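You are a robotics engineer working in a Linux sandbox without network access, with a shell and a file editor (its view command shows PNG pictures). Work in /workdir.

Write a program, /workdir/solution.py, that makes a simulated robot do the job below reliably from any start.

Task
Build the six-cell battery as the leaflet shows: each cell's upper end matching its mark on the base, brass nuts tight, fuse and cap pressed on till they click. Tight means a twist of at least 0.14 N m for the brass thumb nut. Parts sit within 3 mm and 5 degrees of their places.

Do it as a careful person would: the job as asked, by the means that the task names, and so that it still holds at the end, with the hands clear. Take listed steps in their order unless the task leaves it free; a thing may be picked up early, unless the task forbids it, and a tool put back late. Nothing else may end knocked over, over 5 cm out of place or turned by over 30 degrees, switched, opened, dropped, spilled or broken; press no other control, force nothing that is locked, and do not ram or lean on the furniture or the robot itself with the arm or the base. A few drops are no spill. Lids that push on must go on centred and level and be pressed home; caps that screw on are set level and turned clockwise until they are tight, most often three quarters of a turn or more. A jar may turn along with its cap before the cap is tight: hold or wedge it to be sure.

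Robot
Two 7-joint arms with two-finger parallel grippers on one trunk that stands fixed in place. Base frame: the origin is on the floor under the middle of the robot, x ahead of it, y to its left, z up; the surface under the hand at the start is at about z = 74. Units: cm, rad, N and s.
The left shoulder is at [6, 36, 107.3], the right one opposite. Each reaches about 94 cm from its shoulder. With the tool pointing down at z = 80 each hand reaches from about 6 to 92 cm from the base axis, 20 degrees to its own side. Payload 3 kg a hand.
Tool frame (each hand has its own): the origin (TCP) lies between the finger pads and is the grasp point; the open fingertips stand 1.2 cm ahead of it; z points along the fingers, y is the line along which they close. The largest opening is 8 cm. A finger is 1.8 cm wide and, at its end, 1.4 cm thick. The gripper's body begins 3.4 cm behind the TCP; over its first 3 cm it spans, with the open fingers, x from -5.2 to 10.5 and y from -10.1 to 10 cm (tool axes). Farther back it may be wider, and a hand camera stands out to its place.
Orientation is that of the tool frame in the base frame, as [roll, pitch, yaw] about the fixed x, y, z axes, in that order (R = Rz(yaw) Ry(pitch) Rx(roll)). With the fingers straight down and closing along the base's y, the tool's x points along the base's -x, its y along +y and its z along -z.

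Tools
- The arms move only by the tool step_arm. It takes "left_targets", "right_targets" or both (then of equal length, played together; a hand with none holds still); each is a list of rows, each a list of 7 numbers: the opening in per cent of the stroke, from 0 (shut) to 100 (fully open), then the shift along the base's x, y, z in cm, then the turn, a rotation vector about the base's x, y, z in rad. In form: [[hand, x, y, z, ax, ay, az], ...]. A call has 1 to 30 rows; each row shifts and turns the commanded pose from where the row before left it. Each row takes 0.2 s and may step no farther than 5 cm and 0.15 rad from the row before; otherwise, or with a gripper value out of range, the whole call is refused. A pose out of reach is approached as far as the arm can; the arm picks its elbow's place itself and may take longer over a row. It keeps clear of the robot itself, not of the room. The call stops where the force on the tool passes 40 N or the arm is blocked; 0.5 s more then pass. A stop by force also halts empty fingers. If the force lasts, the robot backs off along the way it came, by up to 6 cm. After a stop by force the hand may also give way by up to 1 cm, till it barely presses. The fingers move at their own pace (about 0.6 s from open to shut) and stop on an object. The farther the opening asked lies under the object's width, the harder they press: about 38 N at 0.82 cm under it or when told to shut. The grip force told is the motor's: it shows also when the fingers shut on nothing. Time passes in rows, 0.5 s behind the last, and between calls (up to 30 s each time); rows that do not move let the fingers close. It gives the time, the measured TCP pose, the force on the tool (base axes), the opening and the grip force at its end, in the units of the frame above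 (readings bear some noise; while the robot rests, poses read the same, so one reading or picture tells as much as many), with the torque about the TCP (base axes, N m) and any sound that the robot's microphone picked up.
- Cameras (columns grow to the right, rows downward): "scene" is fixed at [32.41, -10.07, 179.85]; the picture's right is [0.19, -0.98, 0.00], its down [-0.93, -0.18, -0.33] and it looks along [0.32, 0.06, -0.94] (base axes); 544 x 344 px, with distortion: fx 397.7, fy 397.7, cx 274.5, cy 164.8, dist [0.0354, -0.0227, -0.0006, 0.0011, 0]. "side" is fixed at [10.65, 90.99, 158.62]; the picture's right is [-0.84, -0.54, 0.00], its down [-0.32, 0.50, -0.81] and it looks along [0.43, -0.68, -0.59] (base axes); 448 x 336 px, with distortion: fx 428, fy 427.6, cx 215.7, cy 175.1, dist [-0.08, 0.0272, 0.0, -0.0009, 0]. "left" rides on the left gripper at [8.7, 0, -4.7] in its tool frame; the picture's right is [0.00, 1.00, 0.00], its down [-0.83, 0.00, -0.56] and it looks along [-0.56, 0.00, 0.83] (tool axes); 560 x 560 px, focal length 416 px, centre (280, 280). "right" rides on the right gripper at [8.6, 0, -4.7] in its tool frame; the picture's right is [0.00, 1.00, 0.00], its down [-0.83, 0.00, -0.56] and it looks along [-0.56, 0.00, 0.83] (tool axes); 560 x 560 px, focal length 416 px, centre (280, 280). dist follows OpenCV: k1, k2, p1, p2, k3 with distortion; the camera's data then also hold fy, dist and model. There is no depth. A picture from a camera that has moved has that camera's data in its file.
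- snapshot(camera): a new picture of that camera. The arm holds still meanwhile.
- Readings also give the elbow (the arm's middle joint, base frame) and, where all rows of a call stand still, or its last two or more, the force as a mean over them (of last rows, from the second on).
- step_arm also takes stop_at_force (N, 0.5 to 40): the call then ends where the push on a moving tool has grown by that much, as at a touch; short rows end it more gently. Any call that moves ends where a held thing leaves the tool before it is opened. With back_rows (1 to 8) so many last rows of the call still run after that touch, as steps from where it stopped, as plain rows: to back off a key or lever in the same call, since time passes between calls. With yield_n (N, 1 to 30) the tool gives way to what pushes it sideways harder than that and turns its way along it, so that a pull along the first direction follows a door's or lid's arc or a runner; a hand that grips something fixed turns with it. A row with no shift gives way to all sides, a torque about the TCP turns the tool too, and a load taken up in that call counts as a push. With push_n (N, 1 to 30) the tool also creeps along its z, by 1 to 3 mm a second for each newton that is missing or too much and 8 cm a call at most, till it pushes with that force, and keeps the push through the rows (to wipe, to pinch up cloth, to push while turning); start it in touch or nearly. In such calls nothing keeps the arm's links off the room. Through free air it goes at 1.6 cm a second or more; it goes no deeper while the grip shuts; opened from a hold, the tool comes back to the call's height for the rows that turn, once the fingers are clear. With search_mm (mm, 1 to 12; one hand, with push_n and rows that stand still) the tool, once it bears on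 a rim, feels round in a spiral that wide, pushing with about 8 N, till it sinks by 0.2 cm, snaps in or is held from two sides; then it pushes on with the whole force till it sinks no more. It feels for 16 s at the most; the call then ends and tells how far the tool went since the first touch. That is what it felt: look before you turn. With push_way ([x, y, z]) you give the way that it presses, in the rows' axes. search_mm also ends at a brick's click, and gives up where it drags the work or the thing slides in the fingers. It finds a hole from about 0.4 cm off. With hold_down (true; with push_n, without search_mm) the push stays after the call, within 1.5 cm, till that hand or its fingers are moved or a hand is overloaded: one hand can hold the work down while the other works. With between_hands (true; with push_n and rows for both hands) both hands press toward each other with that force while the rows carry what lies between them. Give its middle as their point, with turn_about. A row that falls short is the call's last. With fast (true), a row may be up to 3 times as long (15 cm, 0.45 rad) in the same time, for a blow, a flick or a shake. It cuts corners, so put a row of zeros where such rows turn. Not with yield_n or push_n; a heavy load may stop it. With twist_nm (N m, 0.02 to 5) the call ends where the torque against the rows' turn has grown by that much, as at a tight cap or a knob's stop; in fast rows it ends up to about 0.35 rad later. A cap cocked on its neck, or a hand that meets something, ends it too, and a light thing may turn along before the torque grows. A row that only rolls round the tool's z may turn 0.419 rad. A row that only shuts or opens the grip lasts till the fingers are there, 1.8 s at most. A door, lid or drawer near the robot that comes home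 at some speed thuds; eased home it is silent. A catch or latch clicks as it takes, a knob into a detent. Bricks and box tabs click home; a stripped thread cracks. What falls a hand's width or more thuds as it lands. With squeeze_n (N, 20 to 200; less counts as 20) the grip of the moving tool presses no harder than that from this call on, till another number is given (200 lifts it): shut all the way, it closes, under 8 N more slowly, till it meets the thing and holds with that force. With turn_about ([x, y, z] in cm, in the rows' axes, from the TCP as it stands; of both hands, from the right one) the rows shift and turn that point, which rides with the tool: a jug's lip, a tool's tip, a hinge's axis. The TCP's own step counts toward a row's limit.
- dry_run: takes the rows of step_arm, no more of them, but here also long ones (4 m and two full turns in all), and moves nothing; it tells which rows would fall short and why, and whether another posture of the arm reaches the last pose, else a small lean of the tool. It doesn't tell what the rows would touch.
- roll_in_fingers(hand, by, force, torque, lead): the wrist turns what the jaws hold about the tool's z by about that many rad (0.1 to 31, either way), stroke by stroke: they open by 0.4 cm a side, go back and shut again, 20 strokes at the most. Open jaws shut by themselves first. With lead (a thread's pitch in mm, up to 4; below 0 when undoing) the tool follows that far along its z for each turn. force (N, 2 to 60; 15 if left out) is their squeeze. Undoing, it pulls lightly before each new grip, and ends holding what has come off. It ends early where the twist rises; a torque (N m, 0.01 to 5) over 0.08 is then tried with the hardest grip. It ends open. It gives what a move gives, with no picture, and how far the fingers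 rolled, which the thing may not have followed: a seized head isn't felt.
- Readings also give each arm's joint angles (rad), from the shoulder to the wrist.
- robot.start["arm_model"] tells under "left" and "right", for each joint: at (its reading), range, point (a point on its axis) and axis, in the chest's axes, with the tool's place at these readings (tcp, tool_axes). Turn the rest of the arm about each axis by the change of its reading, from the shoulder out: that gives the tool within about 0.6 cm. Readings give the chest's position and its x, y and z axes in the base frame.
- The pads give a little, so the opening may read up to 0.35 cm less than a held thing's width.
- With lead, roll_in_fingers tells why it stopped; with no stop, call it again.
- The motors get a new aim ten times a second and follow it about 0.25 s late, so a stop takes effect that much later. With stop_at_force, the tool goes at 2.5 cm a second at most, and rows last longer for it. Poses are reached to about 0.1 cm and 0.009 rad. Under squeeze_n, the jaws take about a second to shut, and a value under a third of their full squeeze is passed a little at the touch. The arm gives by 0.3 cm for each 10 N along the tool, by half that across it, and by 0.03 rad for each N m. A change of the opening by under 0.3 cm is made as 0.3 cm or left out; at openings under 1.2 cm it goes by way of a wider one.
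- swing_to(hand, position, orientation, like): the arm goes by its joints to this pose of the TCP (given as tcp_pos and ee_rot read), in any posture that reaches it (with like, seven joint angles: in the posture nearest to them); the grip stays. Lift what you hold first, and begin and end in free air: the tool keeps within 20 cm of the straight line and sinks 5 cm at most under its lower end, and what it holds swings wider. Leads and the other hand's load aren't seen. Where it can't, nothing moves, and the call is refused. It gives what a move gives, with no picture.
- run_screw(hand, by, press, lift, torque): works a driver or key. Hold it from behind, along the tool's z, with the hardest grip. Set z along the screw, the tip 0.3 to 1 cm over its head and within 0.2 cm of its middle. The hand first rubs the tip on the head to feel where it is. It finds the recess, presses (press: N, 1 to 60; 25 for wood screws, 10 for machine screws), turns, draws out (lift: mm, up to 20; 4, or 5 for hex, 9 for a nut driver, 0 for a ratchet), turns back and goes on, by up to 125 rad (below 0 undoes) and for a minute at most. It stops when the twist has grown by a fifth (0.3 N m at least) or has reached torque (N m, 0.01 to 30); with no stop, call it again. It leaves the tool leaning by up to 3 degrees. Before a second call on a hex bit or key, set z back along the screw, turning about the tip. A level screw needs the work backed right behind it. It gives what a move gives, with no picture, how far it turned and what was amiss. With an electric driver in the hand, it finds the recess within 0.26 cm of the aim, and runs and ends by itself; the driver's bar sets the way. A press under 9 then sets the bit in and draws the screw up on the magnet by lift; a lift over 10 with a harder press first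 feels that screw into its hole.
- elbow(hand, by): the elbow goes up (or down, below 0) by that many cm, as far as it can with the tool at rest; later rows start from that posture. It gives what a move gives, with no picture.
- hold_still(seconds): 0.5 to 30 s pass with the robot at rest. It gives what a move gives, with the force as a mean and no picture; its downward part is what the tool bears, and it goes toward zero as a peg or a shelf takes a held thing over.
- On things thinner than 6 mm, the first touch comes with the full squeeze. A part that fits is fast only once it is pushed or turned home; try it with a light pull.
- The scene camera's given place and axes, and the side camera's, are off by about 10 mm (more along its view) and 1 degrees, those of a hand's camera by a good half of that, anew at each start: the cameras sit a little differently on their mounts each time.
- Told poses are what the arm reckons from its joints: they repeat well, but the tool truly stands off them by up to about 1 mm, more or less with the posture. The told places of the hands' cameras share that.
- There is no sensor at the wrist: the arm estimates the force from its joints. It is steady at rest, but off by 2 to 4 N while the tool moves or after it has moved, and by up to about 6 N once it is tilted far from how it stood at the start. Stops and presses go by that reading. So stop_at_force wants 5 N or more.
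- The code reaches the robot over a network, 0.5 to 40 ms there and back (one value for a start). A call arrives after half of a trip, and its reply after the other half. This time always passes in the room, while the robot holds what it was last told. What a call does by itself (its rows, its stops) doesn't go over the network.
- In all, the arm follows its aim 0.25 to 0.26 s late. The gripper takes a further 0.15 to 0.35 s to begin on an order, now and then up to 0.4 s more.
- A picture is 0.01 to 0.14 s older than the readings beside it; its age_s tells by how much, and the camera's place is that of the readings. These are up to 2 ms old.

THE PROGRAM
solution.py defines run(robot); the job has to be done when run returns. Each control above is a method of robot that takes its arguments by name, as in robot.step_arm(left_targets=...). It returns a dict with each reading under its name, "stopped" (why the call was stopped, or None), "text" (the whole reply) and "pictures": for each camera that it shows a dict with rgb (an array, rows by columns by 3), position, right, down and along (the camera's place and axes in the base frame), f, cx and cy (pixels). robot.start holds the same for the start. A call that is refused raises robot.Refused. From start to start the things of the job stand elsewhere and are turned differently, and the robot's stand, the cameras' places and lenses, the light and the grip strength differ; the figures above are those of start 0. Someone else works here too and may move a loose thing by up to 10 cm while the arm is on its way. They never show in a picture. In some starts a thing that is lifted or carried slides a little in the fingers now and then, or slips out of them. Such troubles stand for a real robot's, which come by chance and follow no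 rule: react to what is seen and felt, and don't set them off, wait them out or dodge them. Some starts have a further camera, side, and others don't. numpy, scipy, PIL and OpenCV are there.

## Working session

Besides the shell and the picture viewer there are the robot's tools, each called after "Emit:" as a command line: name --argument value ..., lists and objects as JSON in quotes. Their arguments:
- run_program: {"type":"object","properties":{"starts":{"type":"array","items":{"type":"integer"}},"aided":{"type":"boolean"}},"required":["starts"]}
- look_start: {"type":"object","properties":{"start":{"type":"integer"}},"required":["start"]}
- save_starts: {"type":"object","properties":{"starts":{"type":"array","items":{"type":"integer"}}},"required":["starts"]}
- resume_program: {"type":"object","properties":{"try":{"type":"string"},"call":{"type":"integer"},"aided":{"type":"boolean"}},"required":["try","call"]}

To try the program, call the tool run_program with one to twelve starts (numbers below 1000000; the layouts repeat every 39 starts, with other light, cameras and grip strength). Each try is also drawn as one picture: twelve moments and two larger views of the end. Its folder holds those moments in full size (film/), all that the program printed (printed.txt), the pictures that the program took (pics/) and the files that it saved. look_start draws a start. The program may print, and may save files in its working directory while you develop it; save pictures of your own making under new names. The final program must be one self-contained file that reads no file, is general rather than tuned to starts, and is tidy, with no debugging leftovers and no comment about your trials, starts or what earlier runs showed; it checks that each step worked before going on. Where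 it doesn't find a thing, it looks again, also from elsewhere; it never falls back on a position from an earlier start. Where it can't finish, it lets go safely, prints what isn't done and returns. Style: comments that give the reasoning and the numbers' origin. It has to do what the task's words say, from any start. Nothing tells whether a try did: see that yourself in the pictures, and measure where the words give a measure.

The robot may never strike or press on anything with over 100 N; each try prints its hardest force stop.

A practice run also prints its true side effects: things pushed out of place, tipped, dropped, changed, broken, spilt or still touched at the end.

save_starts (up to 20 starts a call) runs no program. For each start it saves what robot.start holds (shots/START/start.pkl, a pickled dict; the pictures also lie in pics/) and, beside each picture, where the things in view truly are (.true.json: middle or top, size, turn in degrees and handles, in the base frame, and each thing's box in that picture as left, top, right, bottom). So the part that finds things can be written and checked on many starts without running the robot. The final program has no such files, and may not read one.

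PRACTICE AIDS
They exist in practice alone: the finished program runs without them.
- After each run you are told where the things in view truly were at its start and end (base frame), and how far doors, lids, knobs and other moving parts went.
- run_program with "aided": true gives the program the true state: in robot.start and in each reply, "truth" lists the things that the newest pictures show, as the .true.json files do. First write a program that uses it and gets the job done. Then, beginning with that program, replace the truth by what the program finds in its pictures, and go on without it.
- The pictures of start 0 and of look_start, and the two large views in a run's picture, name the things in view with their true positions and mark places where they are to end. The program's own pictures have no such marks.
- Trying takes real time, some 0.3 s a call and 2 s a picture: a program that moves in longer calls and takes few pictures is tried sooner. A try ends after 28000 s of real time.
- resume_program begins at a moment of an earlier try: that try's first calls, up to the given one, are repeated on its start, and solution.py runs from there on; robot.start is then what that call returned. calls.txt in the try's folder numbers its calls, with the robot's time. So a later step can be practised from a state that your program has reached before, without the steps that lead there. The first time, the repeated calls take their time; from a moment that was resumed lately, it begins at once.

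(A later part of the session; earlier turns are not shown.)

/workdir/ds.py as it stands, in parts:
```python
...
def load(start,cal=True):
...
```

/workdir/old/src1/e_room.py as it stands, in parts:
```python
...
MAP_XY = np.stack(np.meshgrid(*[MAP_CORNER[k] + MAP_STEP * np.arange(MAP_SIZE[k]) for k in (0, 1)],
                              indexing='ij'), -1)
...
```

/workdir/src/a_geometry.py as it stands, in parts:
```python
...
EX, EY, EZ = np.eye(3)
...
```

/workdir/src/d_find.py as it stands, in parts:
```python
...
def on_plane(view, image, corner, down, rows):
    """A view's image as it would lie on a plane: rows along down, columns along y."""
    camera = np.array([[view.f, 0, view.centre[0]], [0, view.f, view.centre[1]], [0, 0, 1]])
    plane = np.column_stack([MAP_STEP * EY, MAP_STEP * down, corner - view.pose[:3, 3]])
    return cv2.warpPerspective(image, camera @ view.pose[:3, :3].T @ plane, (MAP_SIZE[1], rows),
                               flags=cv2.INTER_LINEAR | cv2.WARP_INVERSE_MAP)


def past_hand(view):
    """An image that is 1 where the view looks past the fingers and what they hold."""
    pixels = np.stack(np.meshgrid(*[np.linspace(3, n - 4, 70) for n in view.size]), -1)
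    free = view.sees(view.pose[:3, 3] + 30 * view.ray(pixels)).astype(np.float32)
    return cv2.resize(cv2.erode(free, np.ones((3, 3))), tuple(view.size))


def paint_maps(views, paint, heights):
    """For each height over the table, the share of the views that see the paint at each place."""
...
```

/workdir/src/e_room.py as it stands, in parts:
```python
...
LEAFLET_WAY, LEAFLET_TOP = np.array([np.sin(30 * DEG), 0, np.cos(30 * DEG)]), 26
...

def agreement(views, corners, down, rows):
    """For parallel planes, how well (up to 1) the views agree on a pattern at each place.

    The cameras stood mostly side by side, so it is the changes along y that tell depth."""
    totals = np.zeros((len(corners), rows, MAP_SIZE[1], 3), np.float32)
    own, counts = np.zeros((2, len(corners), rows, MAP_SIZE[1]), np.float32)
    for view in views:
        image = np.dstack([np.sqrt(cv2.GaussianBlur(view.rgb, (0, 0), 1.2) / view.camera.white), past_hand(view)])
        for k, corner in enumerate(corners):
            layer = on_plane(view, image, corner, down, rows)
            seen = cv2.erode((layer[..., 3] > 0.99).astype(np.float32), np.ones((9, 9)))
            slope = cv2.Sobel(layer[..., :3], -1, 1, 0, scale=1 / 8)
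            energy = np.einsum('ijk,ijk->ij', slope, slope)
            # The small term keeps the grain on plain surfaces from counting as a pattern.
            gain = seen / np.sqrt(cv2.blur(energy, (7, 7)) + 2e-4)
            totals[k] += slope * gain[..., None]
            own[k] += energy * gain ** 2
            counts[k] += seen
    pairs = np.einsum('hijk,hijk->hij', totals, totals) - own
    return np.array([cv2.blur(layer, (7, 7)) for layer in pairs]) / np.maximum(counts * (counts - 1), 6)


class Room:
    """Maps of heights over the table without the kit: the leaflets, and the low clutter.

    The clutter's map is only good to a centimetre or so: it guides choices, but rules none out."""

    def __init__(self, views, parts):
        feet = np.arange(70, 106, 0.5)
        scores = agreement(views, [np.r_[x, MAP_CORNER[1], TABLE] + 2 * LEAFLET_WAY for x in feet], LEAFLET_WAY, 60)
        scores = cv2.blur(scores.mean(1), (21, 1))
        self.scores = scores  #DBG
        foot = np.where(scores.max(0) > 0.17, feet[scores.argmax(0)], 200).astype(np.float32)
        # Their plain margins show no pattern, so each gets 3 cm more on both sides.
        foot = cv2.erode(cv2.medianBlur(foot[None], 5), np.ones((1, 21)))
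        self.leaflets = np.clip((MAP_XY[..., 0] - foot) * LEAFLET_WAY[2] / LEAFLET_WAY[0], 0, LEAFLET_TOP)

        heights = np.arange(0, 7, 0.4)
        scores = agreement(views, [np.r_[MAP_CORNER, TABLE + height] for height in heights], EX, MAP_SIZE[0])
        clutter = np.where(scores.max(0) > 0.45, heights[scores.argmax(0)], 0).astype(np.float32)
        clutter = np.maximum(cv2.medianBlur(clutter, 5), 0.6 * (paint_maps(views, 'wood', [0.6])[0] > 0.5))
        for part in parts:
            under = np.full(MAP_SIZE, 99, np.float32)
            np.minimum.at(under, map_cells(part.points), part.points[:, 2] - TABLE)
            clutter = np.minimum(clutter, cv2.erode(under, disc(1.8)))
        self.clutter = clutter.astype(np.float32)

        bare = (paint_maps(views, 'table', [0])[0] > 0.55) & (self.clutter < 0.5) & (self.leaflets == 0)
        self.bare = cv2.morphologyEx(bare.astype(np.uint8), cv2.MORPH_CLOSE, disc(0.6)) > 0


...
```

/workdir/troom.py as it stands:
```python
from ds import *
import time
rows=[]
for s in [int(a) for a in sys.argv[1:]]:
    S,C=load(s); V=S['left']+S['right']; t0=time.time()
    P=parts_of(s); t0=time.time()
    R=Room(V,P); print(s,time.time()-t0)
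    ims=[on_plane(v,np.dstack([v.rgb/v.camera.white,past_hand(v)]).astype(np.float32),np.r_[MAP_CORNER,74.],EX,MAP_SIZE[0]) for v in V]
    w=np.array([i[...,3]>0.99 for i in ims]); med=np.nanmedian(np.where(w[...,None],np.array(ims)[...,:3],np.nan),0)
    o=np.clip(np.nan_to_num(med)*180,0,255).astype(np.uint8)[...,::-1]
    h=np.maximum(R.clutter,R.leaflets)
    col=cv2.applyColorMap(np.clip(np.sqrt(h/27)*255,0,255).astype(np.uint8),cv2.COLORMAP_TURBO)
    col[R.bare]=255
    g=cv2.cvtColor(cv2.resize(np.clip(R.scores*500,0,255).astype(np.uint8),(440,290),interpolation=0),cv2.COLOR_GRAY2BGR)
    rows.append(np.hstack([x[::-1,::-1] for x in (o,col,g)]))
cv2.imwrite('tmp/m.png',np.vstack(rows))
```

View /workdir/tmp/m.png

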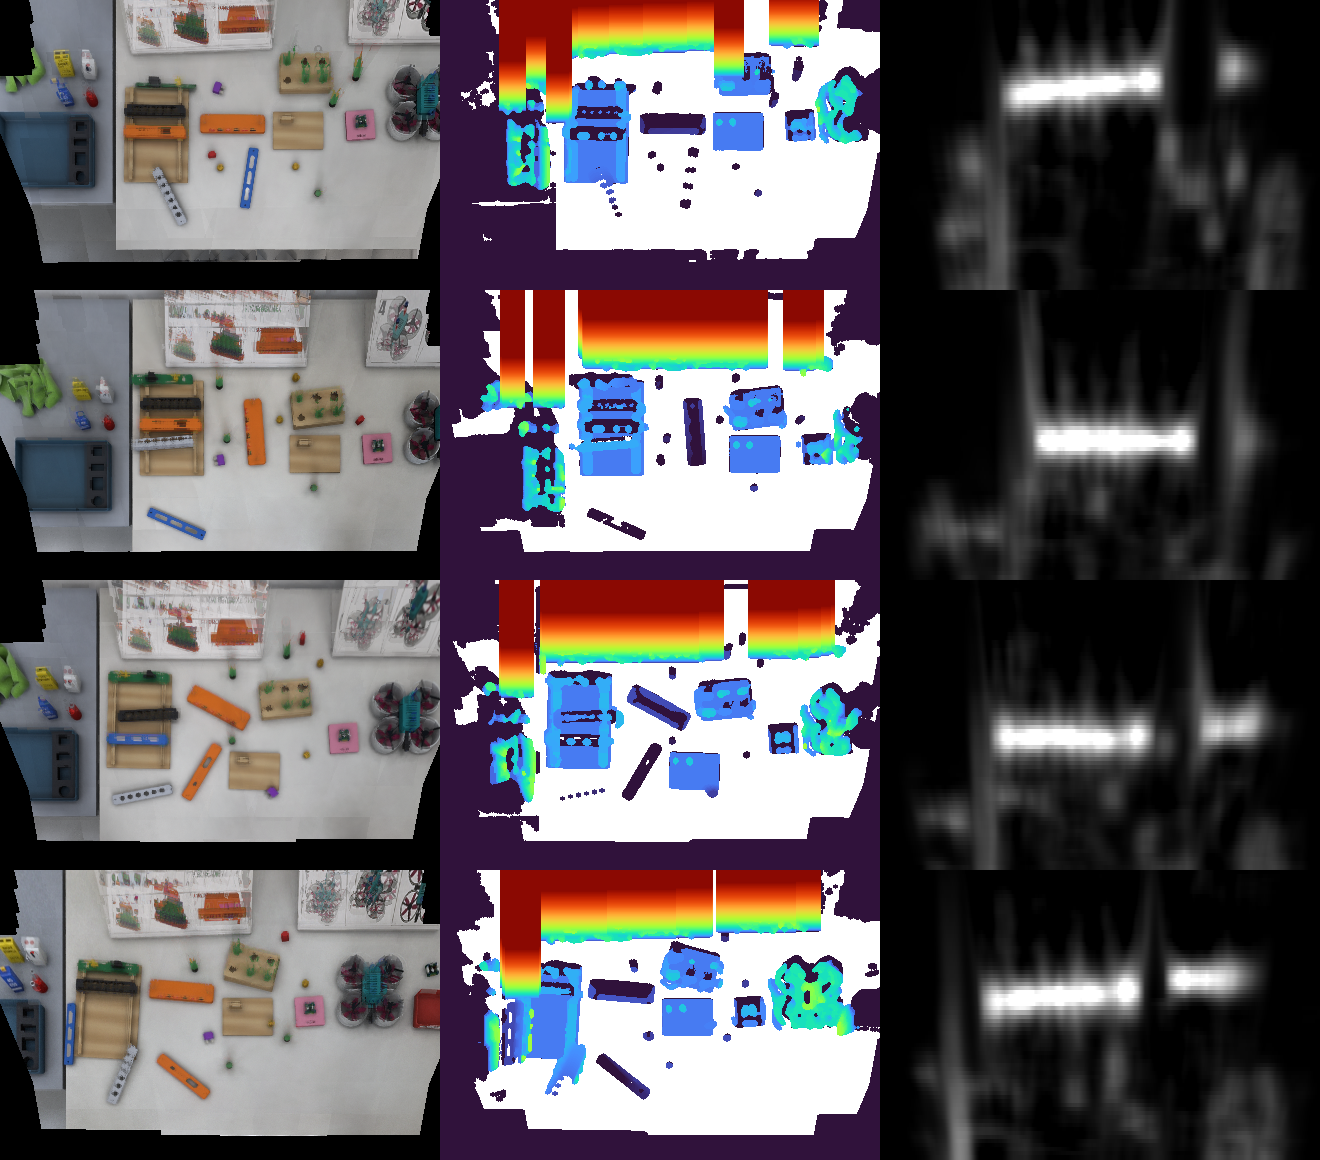

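```bash
cd /workdir && python3 - <<'E'
p='/workdir/src/e_room.py'; s=open(p).read()
a=s.index('def agreement'); b=s.index('        for part in parts:\n            under')
s=s[:a]+'''def agreement(views, corners, down, rows):
    """For each place on parallel planes: how many pairs of views agree on a pattern, and see it.

    The cameras stood mostly side by side, so it is the changes along y that tell depth."""
    totals = np.zeros((len(corners), rows, MAP_SIZE[1], 3), np.float32)
    own, counts = np.zeros((2, len(corners), rows, MAP_SIZE[1]), np.float32)
    for view in views:
        image = np.dstack([np.sqrt(cv2.GaussianBlur(view.rgb, (0, 0), 1.2) / view.camera.white), past_hand(view)])
        for k, corner in enumerate(corners):
            layer = on_plane(view, image, corner, down, rows)
            seen = cv2.erode((layer[..., 3] > 0.99).astype(np.float32), np.ones((9, 9)))
            slope = cv2.Sobel(layer[..., :3], -1, 1, 0, scale=1 / 8)
            energy = np.einsum('ijk,ijk->ij', slope, slope)
            # The small term keeps the grain on plain surfaces from counting as a pattern.
            gain = seen / np.sqrt(cv2.blur(energy, (7, 7)) + 2e-4)
            totals[k] += slope * gain[..., None]
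            own[k] += energy * gain ** 2
            counts[k] += seen
    pairs = np.einsum('hijk,hijk->hij', totals, totals) - own
    return np.array([cv2.blur(layer, (7, 7)) for layer in pairs]), counts * (counts - 1)


def leaflet_heights(views):
    """The leaflets' feet stand in one line; there is a gap only where it is seen to be blank."""
    feet = np.arange(70, 110, 0.5)
    corners = [np.r_[x, MAP_CORNER[1], TABLE] + 2 * LEAFLET_WAY for x in feet]
    agreeing, seeing = (cv2.blur(pairs.mean(1), (11, 1)) for pairs in agreement(views, corners, LEAFLET_WAY, 60))
    columns = np.arange(MAP_SIZE[1])
    lines = [np.clip(np.rint(k + skew * (columns / MAP_SIZE[1] - 0.5)), 0, len(feet) - 1).astype(int)
             for k in range(len(feet)) for skew in range(-30, 31, 2)]
    line = max(lines, key=lambda line: np.sum(agreeing[line, columns] / (seeing[line, columns] + 6)))
    blank = agreeing[line, columns] < 0.07 * (seeing[line, columns] - 2)
    # Their plain margins show no pattern, so each gap is narrowed by 1.5 cm on both sides.
    gaps = cv2.erode(cv2.medianBlur(blank[None].astype(np.uint8), 5), np.ones((1, 11)))
    return np.clip((MAP_XY[..., 0] - feet[line]) * LEAFLET_WAY[2] / LEAFLET_WAY[0], 0, LEAFLET_TOP) * (1 - gaps)


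class Room:
    """Maps of heights over the table without the kit: the leaflets, and the low clutter.

    The clutter's map is only good to a centimetre or so: it guides choices, but rules none out."""

    def __init__(self, views, parts):
        self.leaflets = leaflet_heights(views)
        heights = np.arange(0, 7, 0.4)
        corners = [np.r_[MAP_CORNER, TABLE + height] for height in heights]
        agreeing, seeing = agreement(views, corners, EX, MAP_SIZE[0])
        scores = agreeing / np.maximum(seeing, 6)
        clutter = np.where(scores.max(0) > 0.45, heights[scores.argmax(0)], 0).astype(np.float32)
        clutter = np.maximum(cv2.medianBlur(clutter, 5), 0.6 * (paint_maps(views, 'wood', [0.6])[0] > 0.5))
'''+s[b:]
open(p,'w').write(s)
p='/workdir/troom.py'; s=open(p).read()
s=s[:s.index("    g=cv2.cvtColor")]+'''    o[(R.leaflets>0)&(cv2.erode((R.leaflets>0).astype(np.uint8),np.ones((3,3)))==0)]=(0,0,255)
    L=np.array([0.5,0,.866]); foot=MAP_XY[(R.leaflets[:,MAP_SIZE[1]//2+20]>0).argmax(),0,0]
    rows.append(np.hstack([x[::-1,::-1] for x in (o,col)]))
cv2.imwrite('tmp/m.png',np.vstack([np.hstack(rows[i:i+2]) for i in range(0,len(rows),2)]))
'''
open(p,'w').write(s)
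E
python3 troom.py 39 40 42 43 44 45 48 52 2>&1 | grep -v -i "warn\|nanmed"
```

```text
39 3.3369994163513184
40 3.196711778640747
42 3.204864501953125
43 2.939854145050049
44 3.112877130508423
45 2.8660342693328857
48 2.8262057304382324
52 3.260714530944824
```

View /workdir/tmp/m.png

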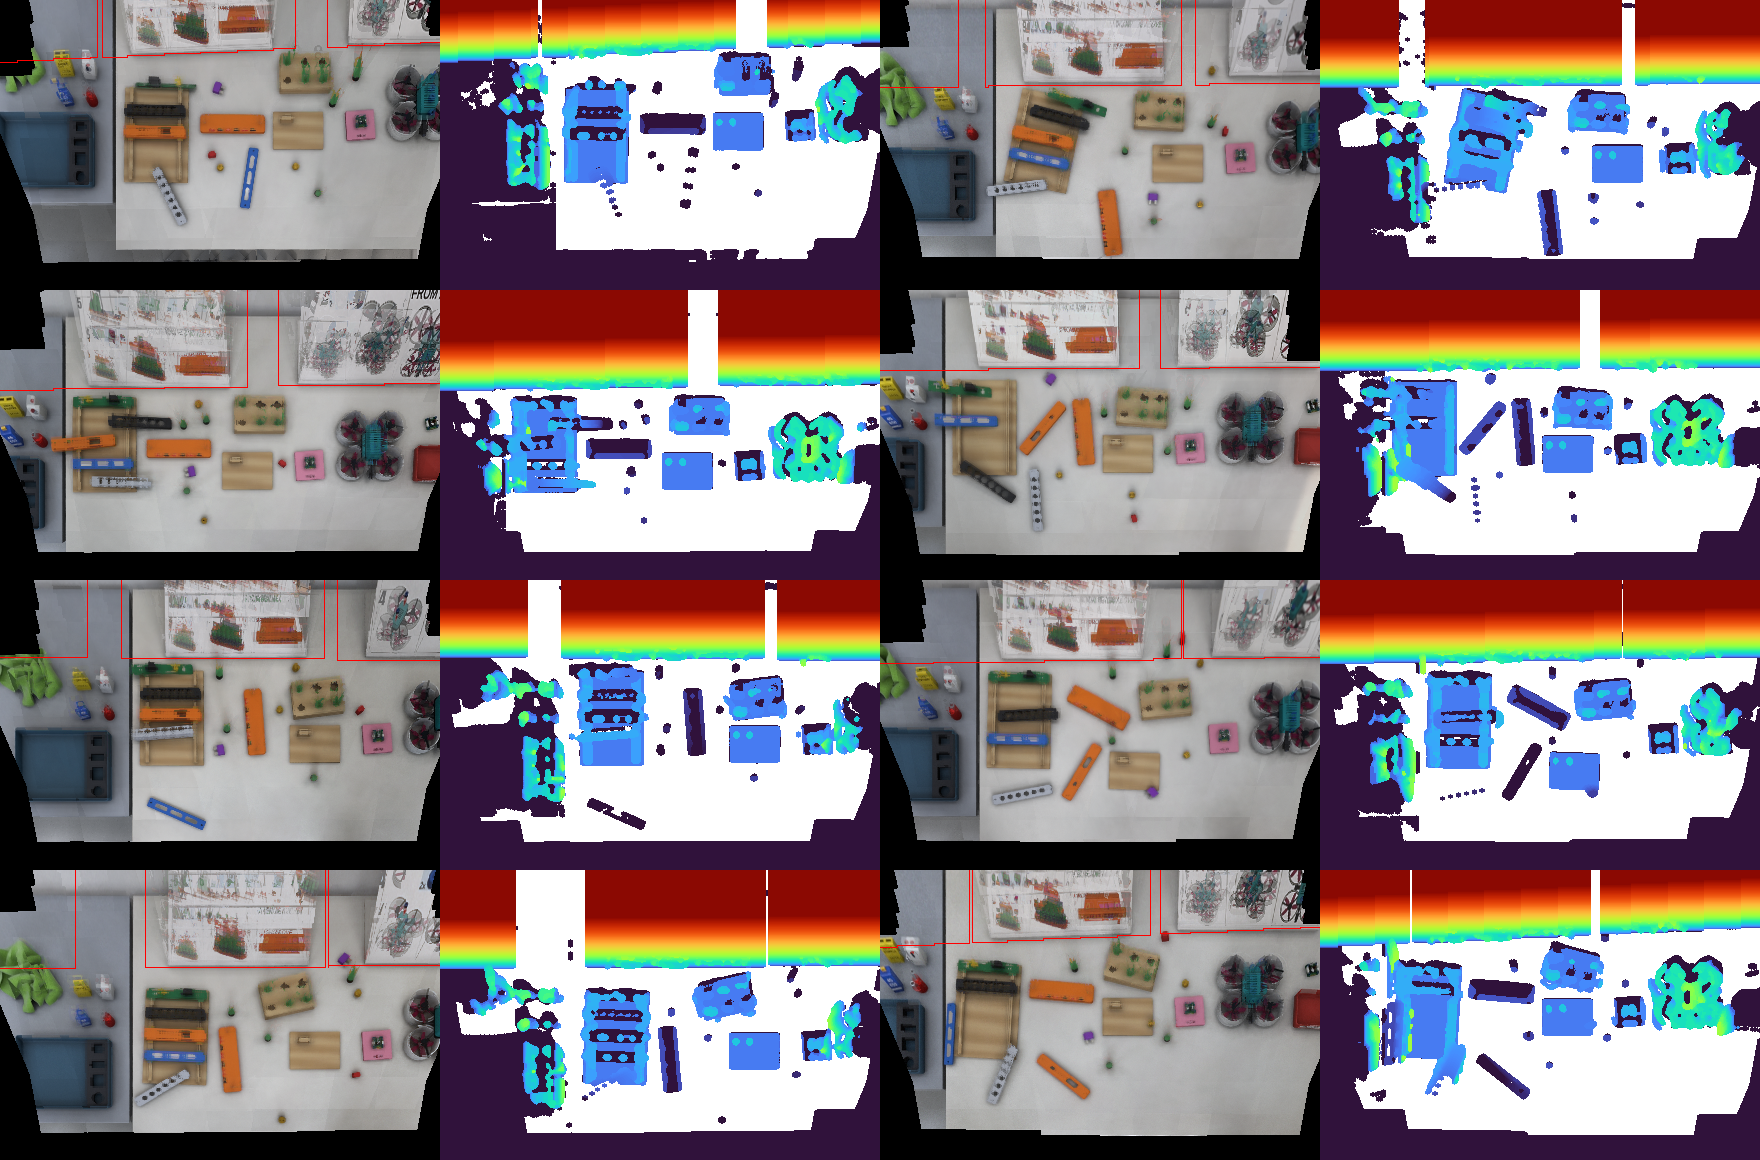

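```bash
cd /workdir && cat > tleaf.py <<'E'
from ds import *
rows=[]
for s in [int(a) for a in sys.argv[1:]]:
    S,C=load(s); views=S['left']+S['right']
    feet = np.arange(70, 110, 0.5)
    corners = [np.r_[x, MAP_CORNER[1], TABLE] + 2 * LEAFLET_WAY for x in feet]
    agreeing, seeing = (cv2.blur(pairs.mean(1), (3, 1)) for pairs in agreement(views, corners, LEAFLET_WAY, 60))
    columns = np.arange(MAP_SIZE[1])
    lines = [np.clip(np.rint(k + skew * (columns / MAP_SIZE[1] - 0.5)), 0, len(feet) - 1).astype(int) for k in range(len(feet)) for skew in range(-30, 31, 2)]
    line = max(lines, key=lambda line: np.sum(agreeing[line, columns] / (seeing[line, columns] + 6)))
    x=feet[line[150]]
    ims=[on_plane(v,np.dstack([v.rgb/v.camera.white,past_hand(v)]).astype(np.float32),np.r_[x,MAP_CORNER[1],74.]-3*LEAFLET_WAY,LEAFLET_WAY,110) for v in views]
    w=np.array([i[...,3]>0.99 for i in ims]); med=np.nanmedian(np.where(w[...,None],np.array(ims)[...,:3],np.nan),0)
    o=np.clip(np.nan_to_num(med)*180,0,255).astype(np.uint8)[::-1,:,::-1]
    g=np.full((70,440,3),255,np.uint8); r=agreeing[line,columns]/np.maximum(seeing[line,columns],1)
    for lv in (0,.1,.2,.4): g[int(60-lv*100)]=200
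    cv2.polylines(g,[np.c_[columns,60-r*100].astype(int)],False,(0,0,255)); cv2.polylines(g,[np.c_[columns,60-np.sqrt(seeing[line,columns])*4].astype(int)],False,(255,0,0))
    rows.append(np.vstack([o,g])[:,::-1])
cv2.imwrite('tmp/m.png',cv2.resize(np.vstack([np.hstack(rows[i:i+2]) for i in range(0,len(rows),2)]),None,fx=1.7,fy=1.7))
E
python3 tleaf.py 39 40 42 43 44 45 48 52 2>&1 | grep -v -i "warn\|nanmed"
```

```text
(no output)
```

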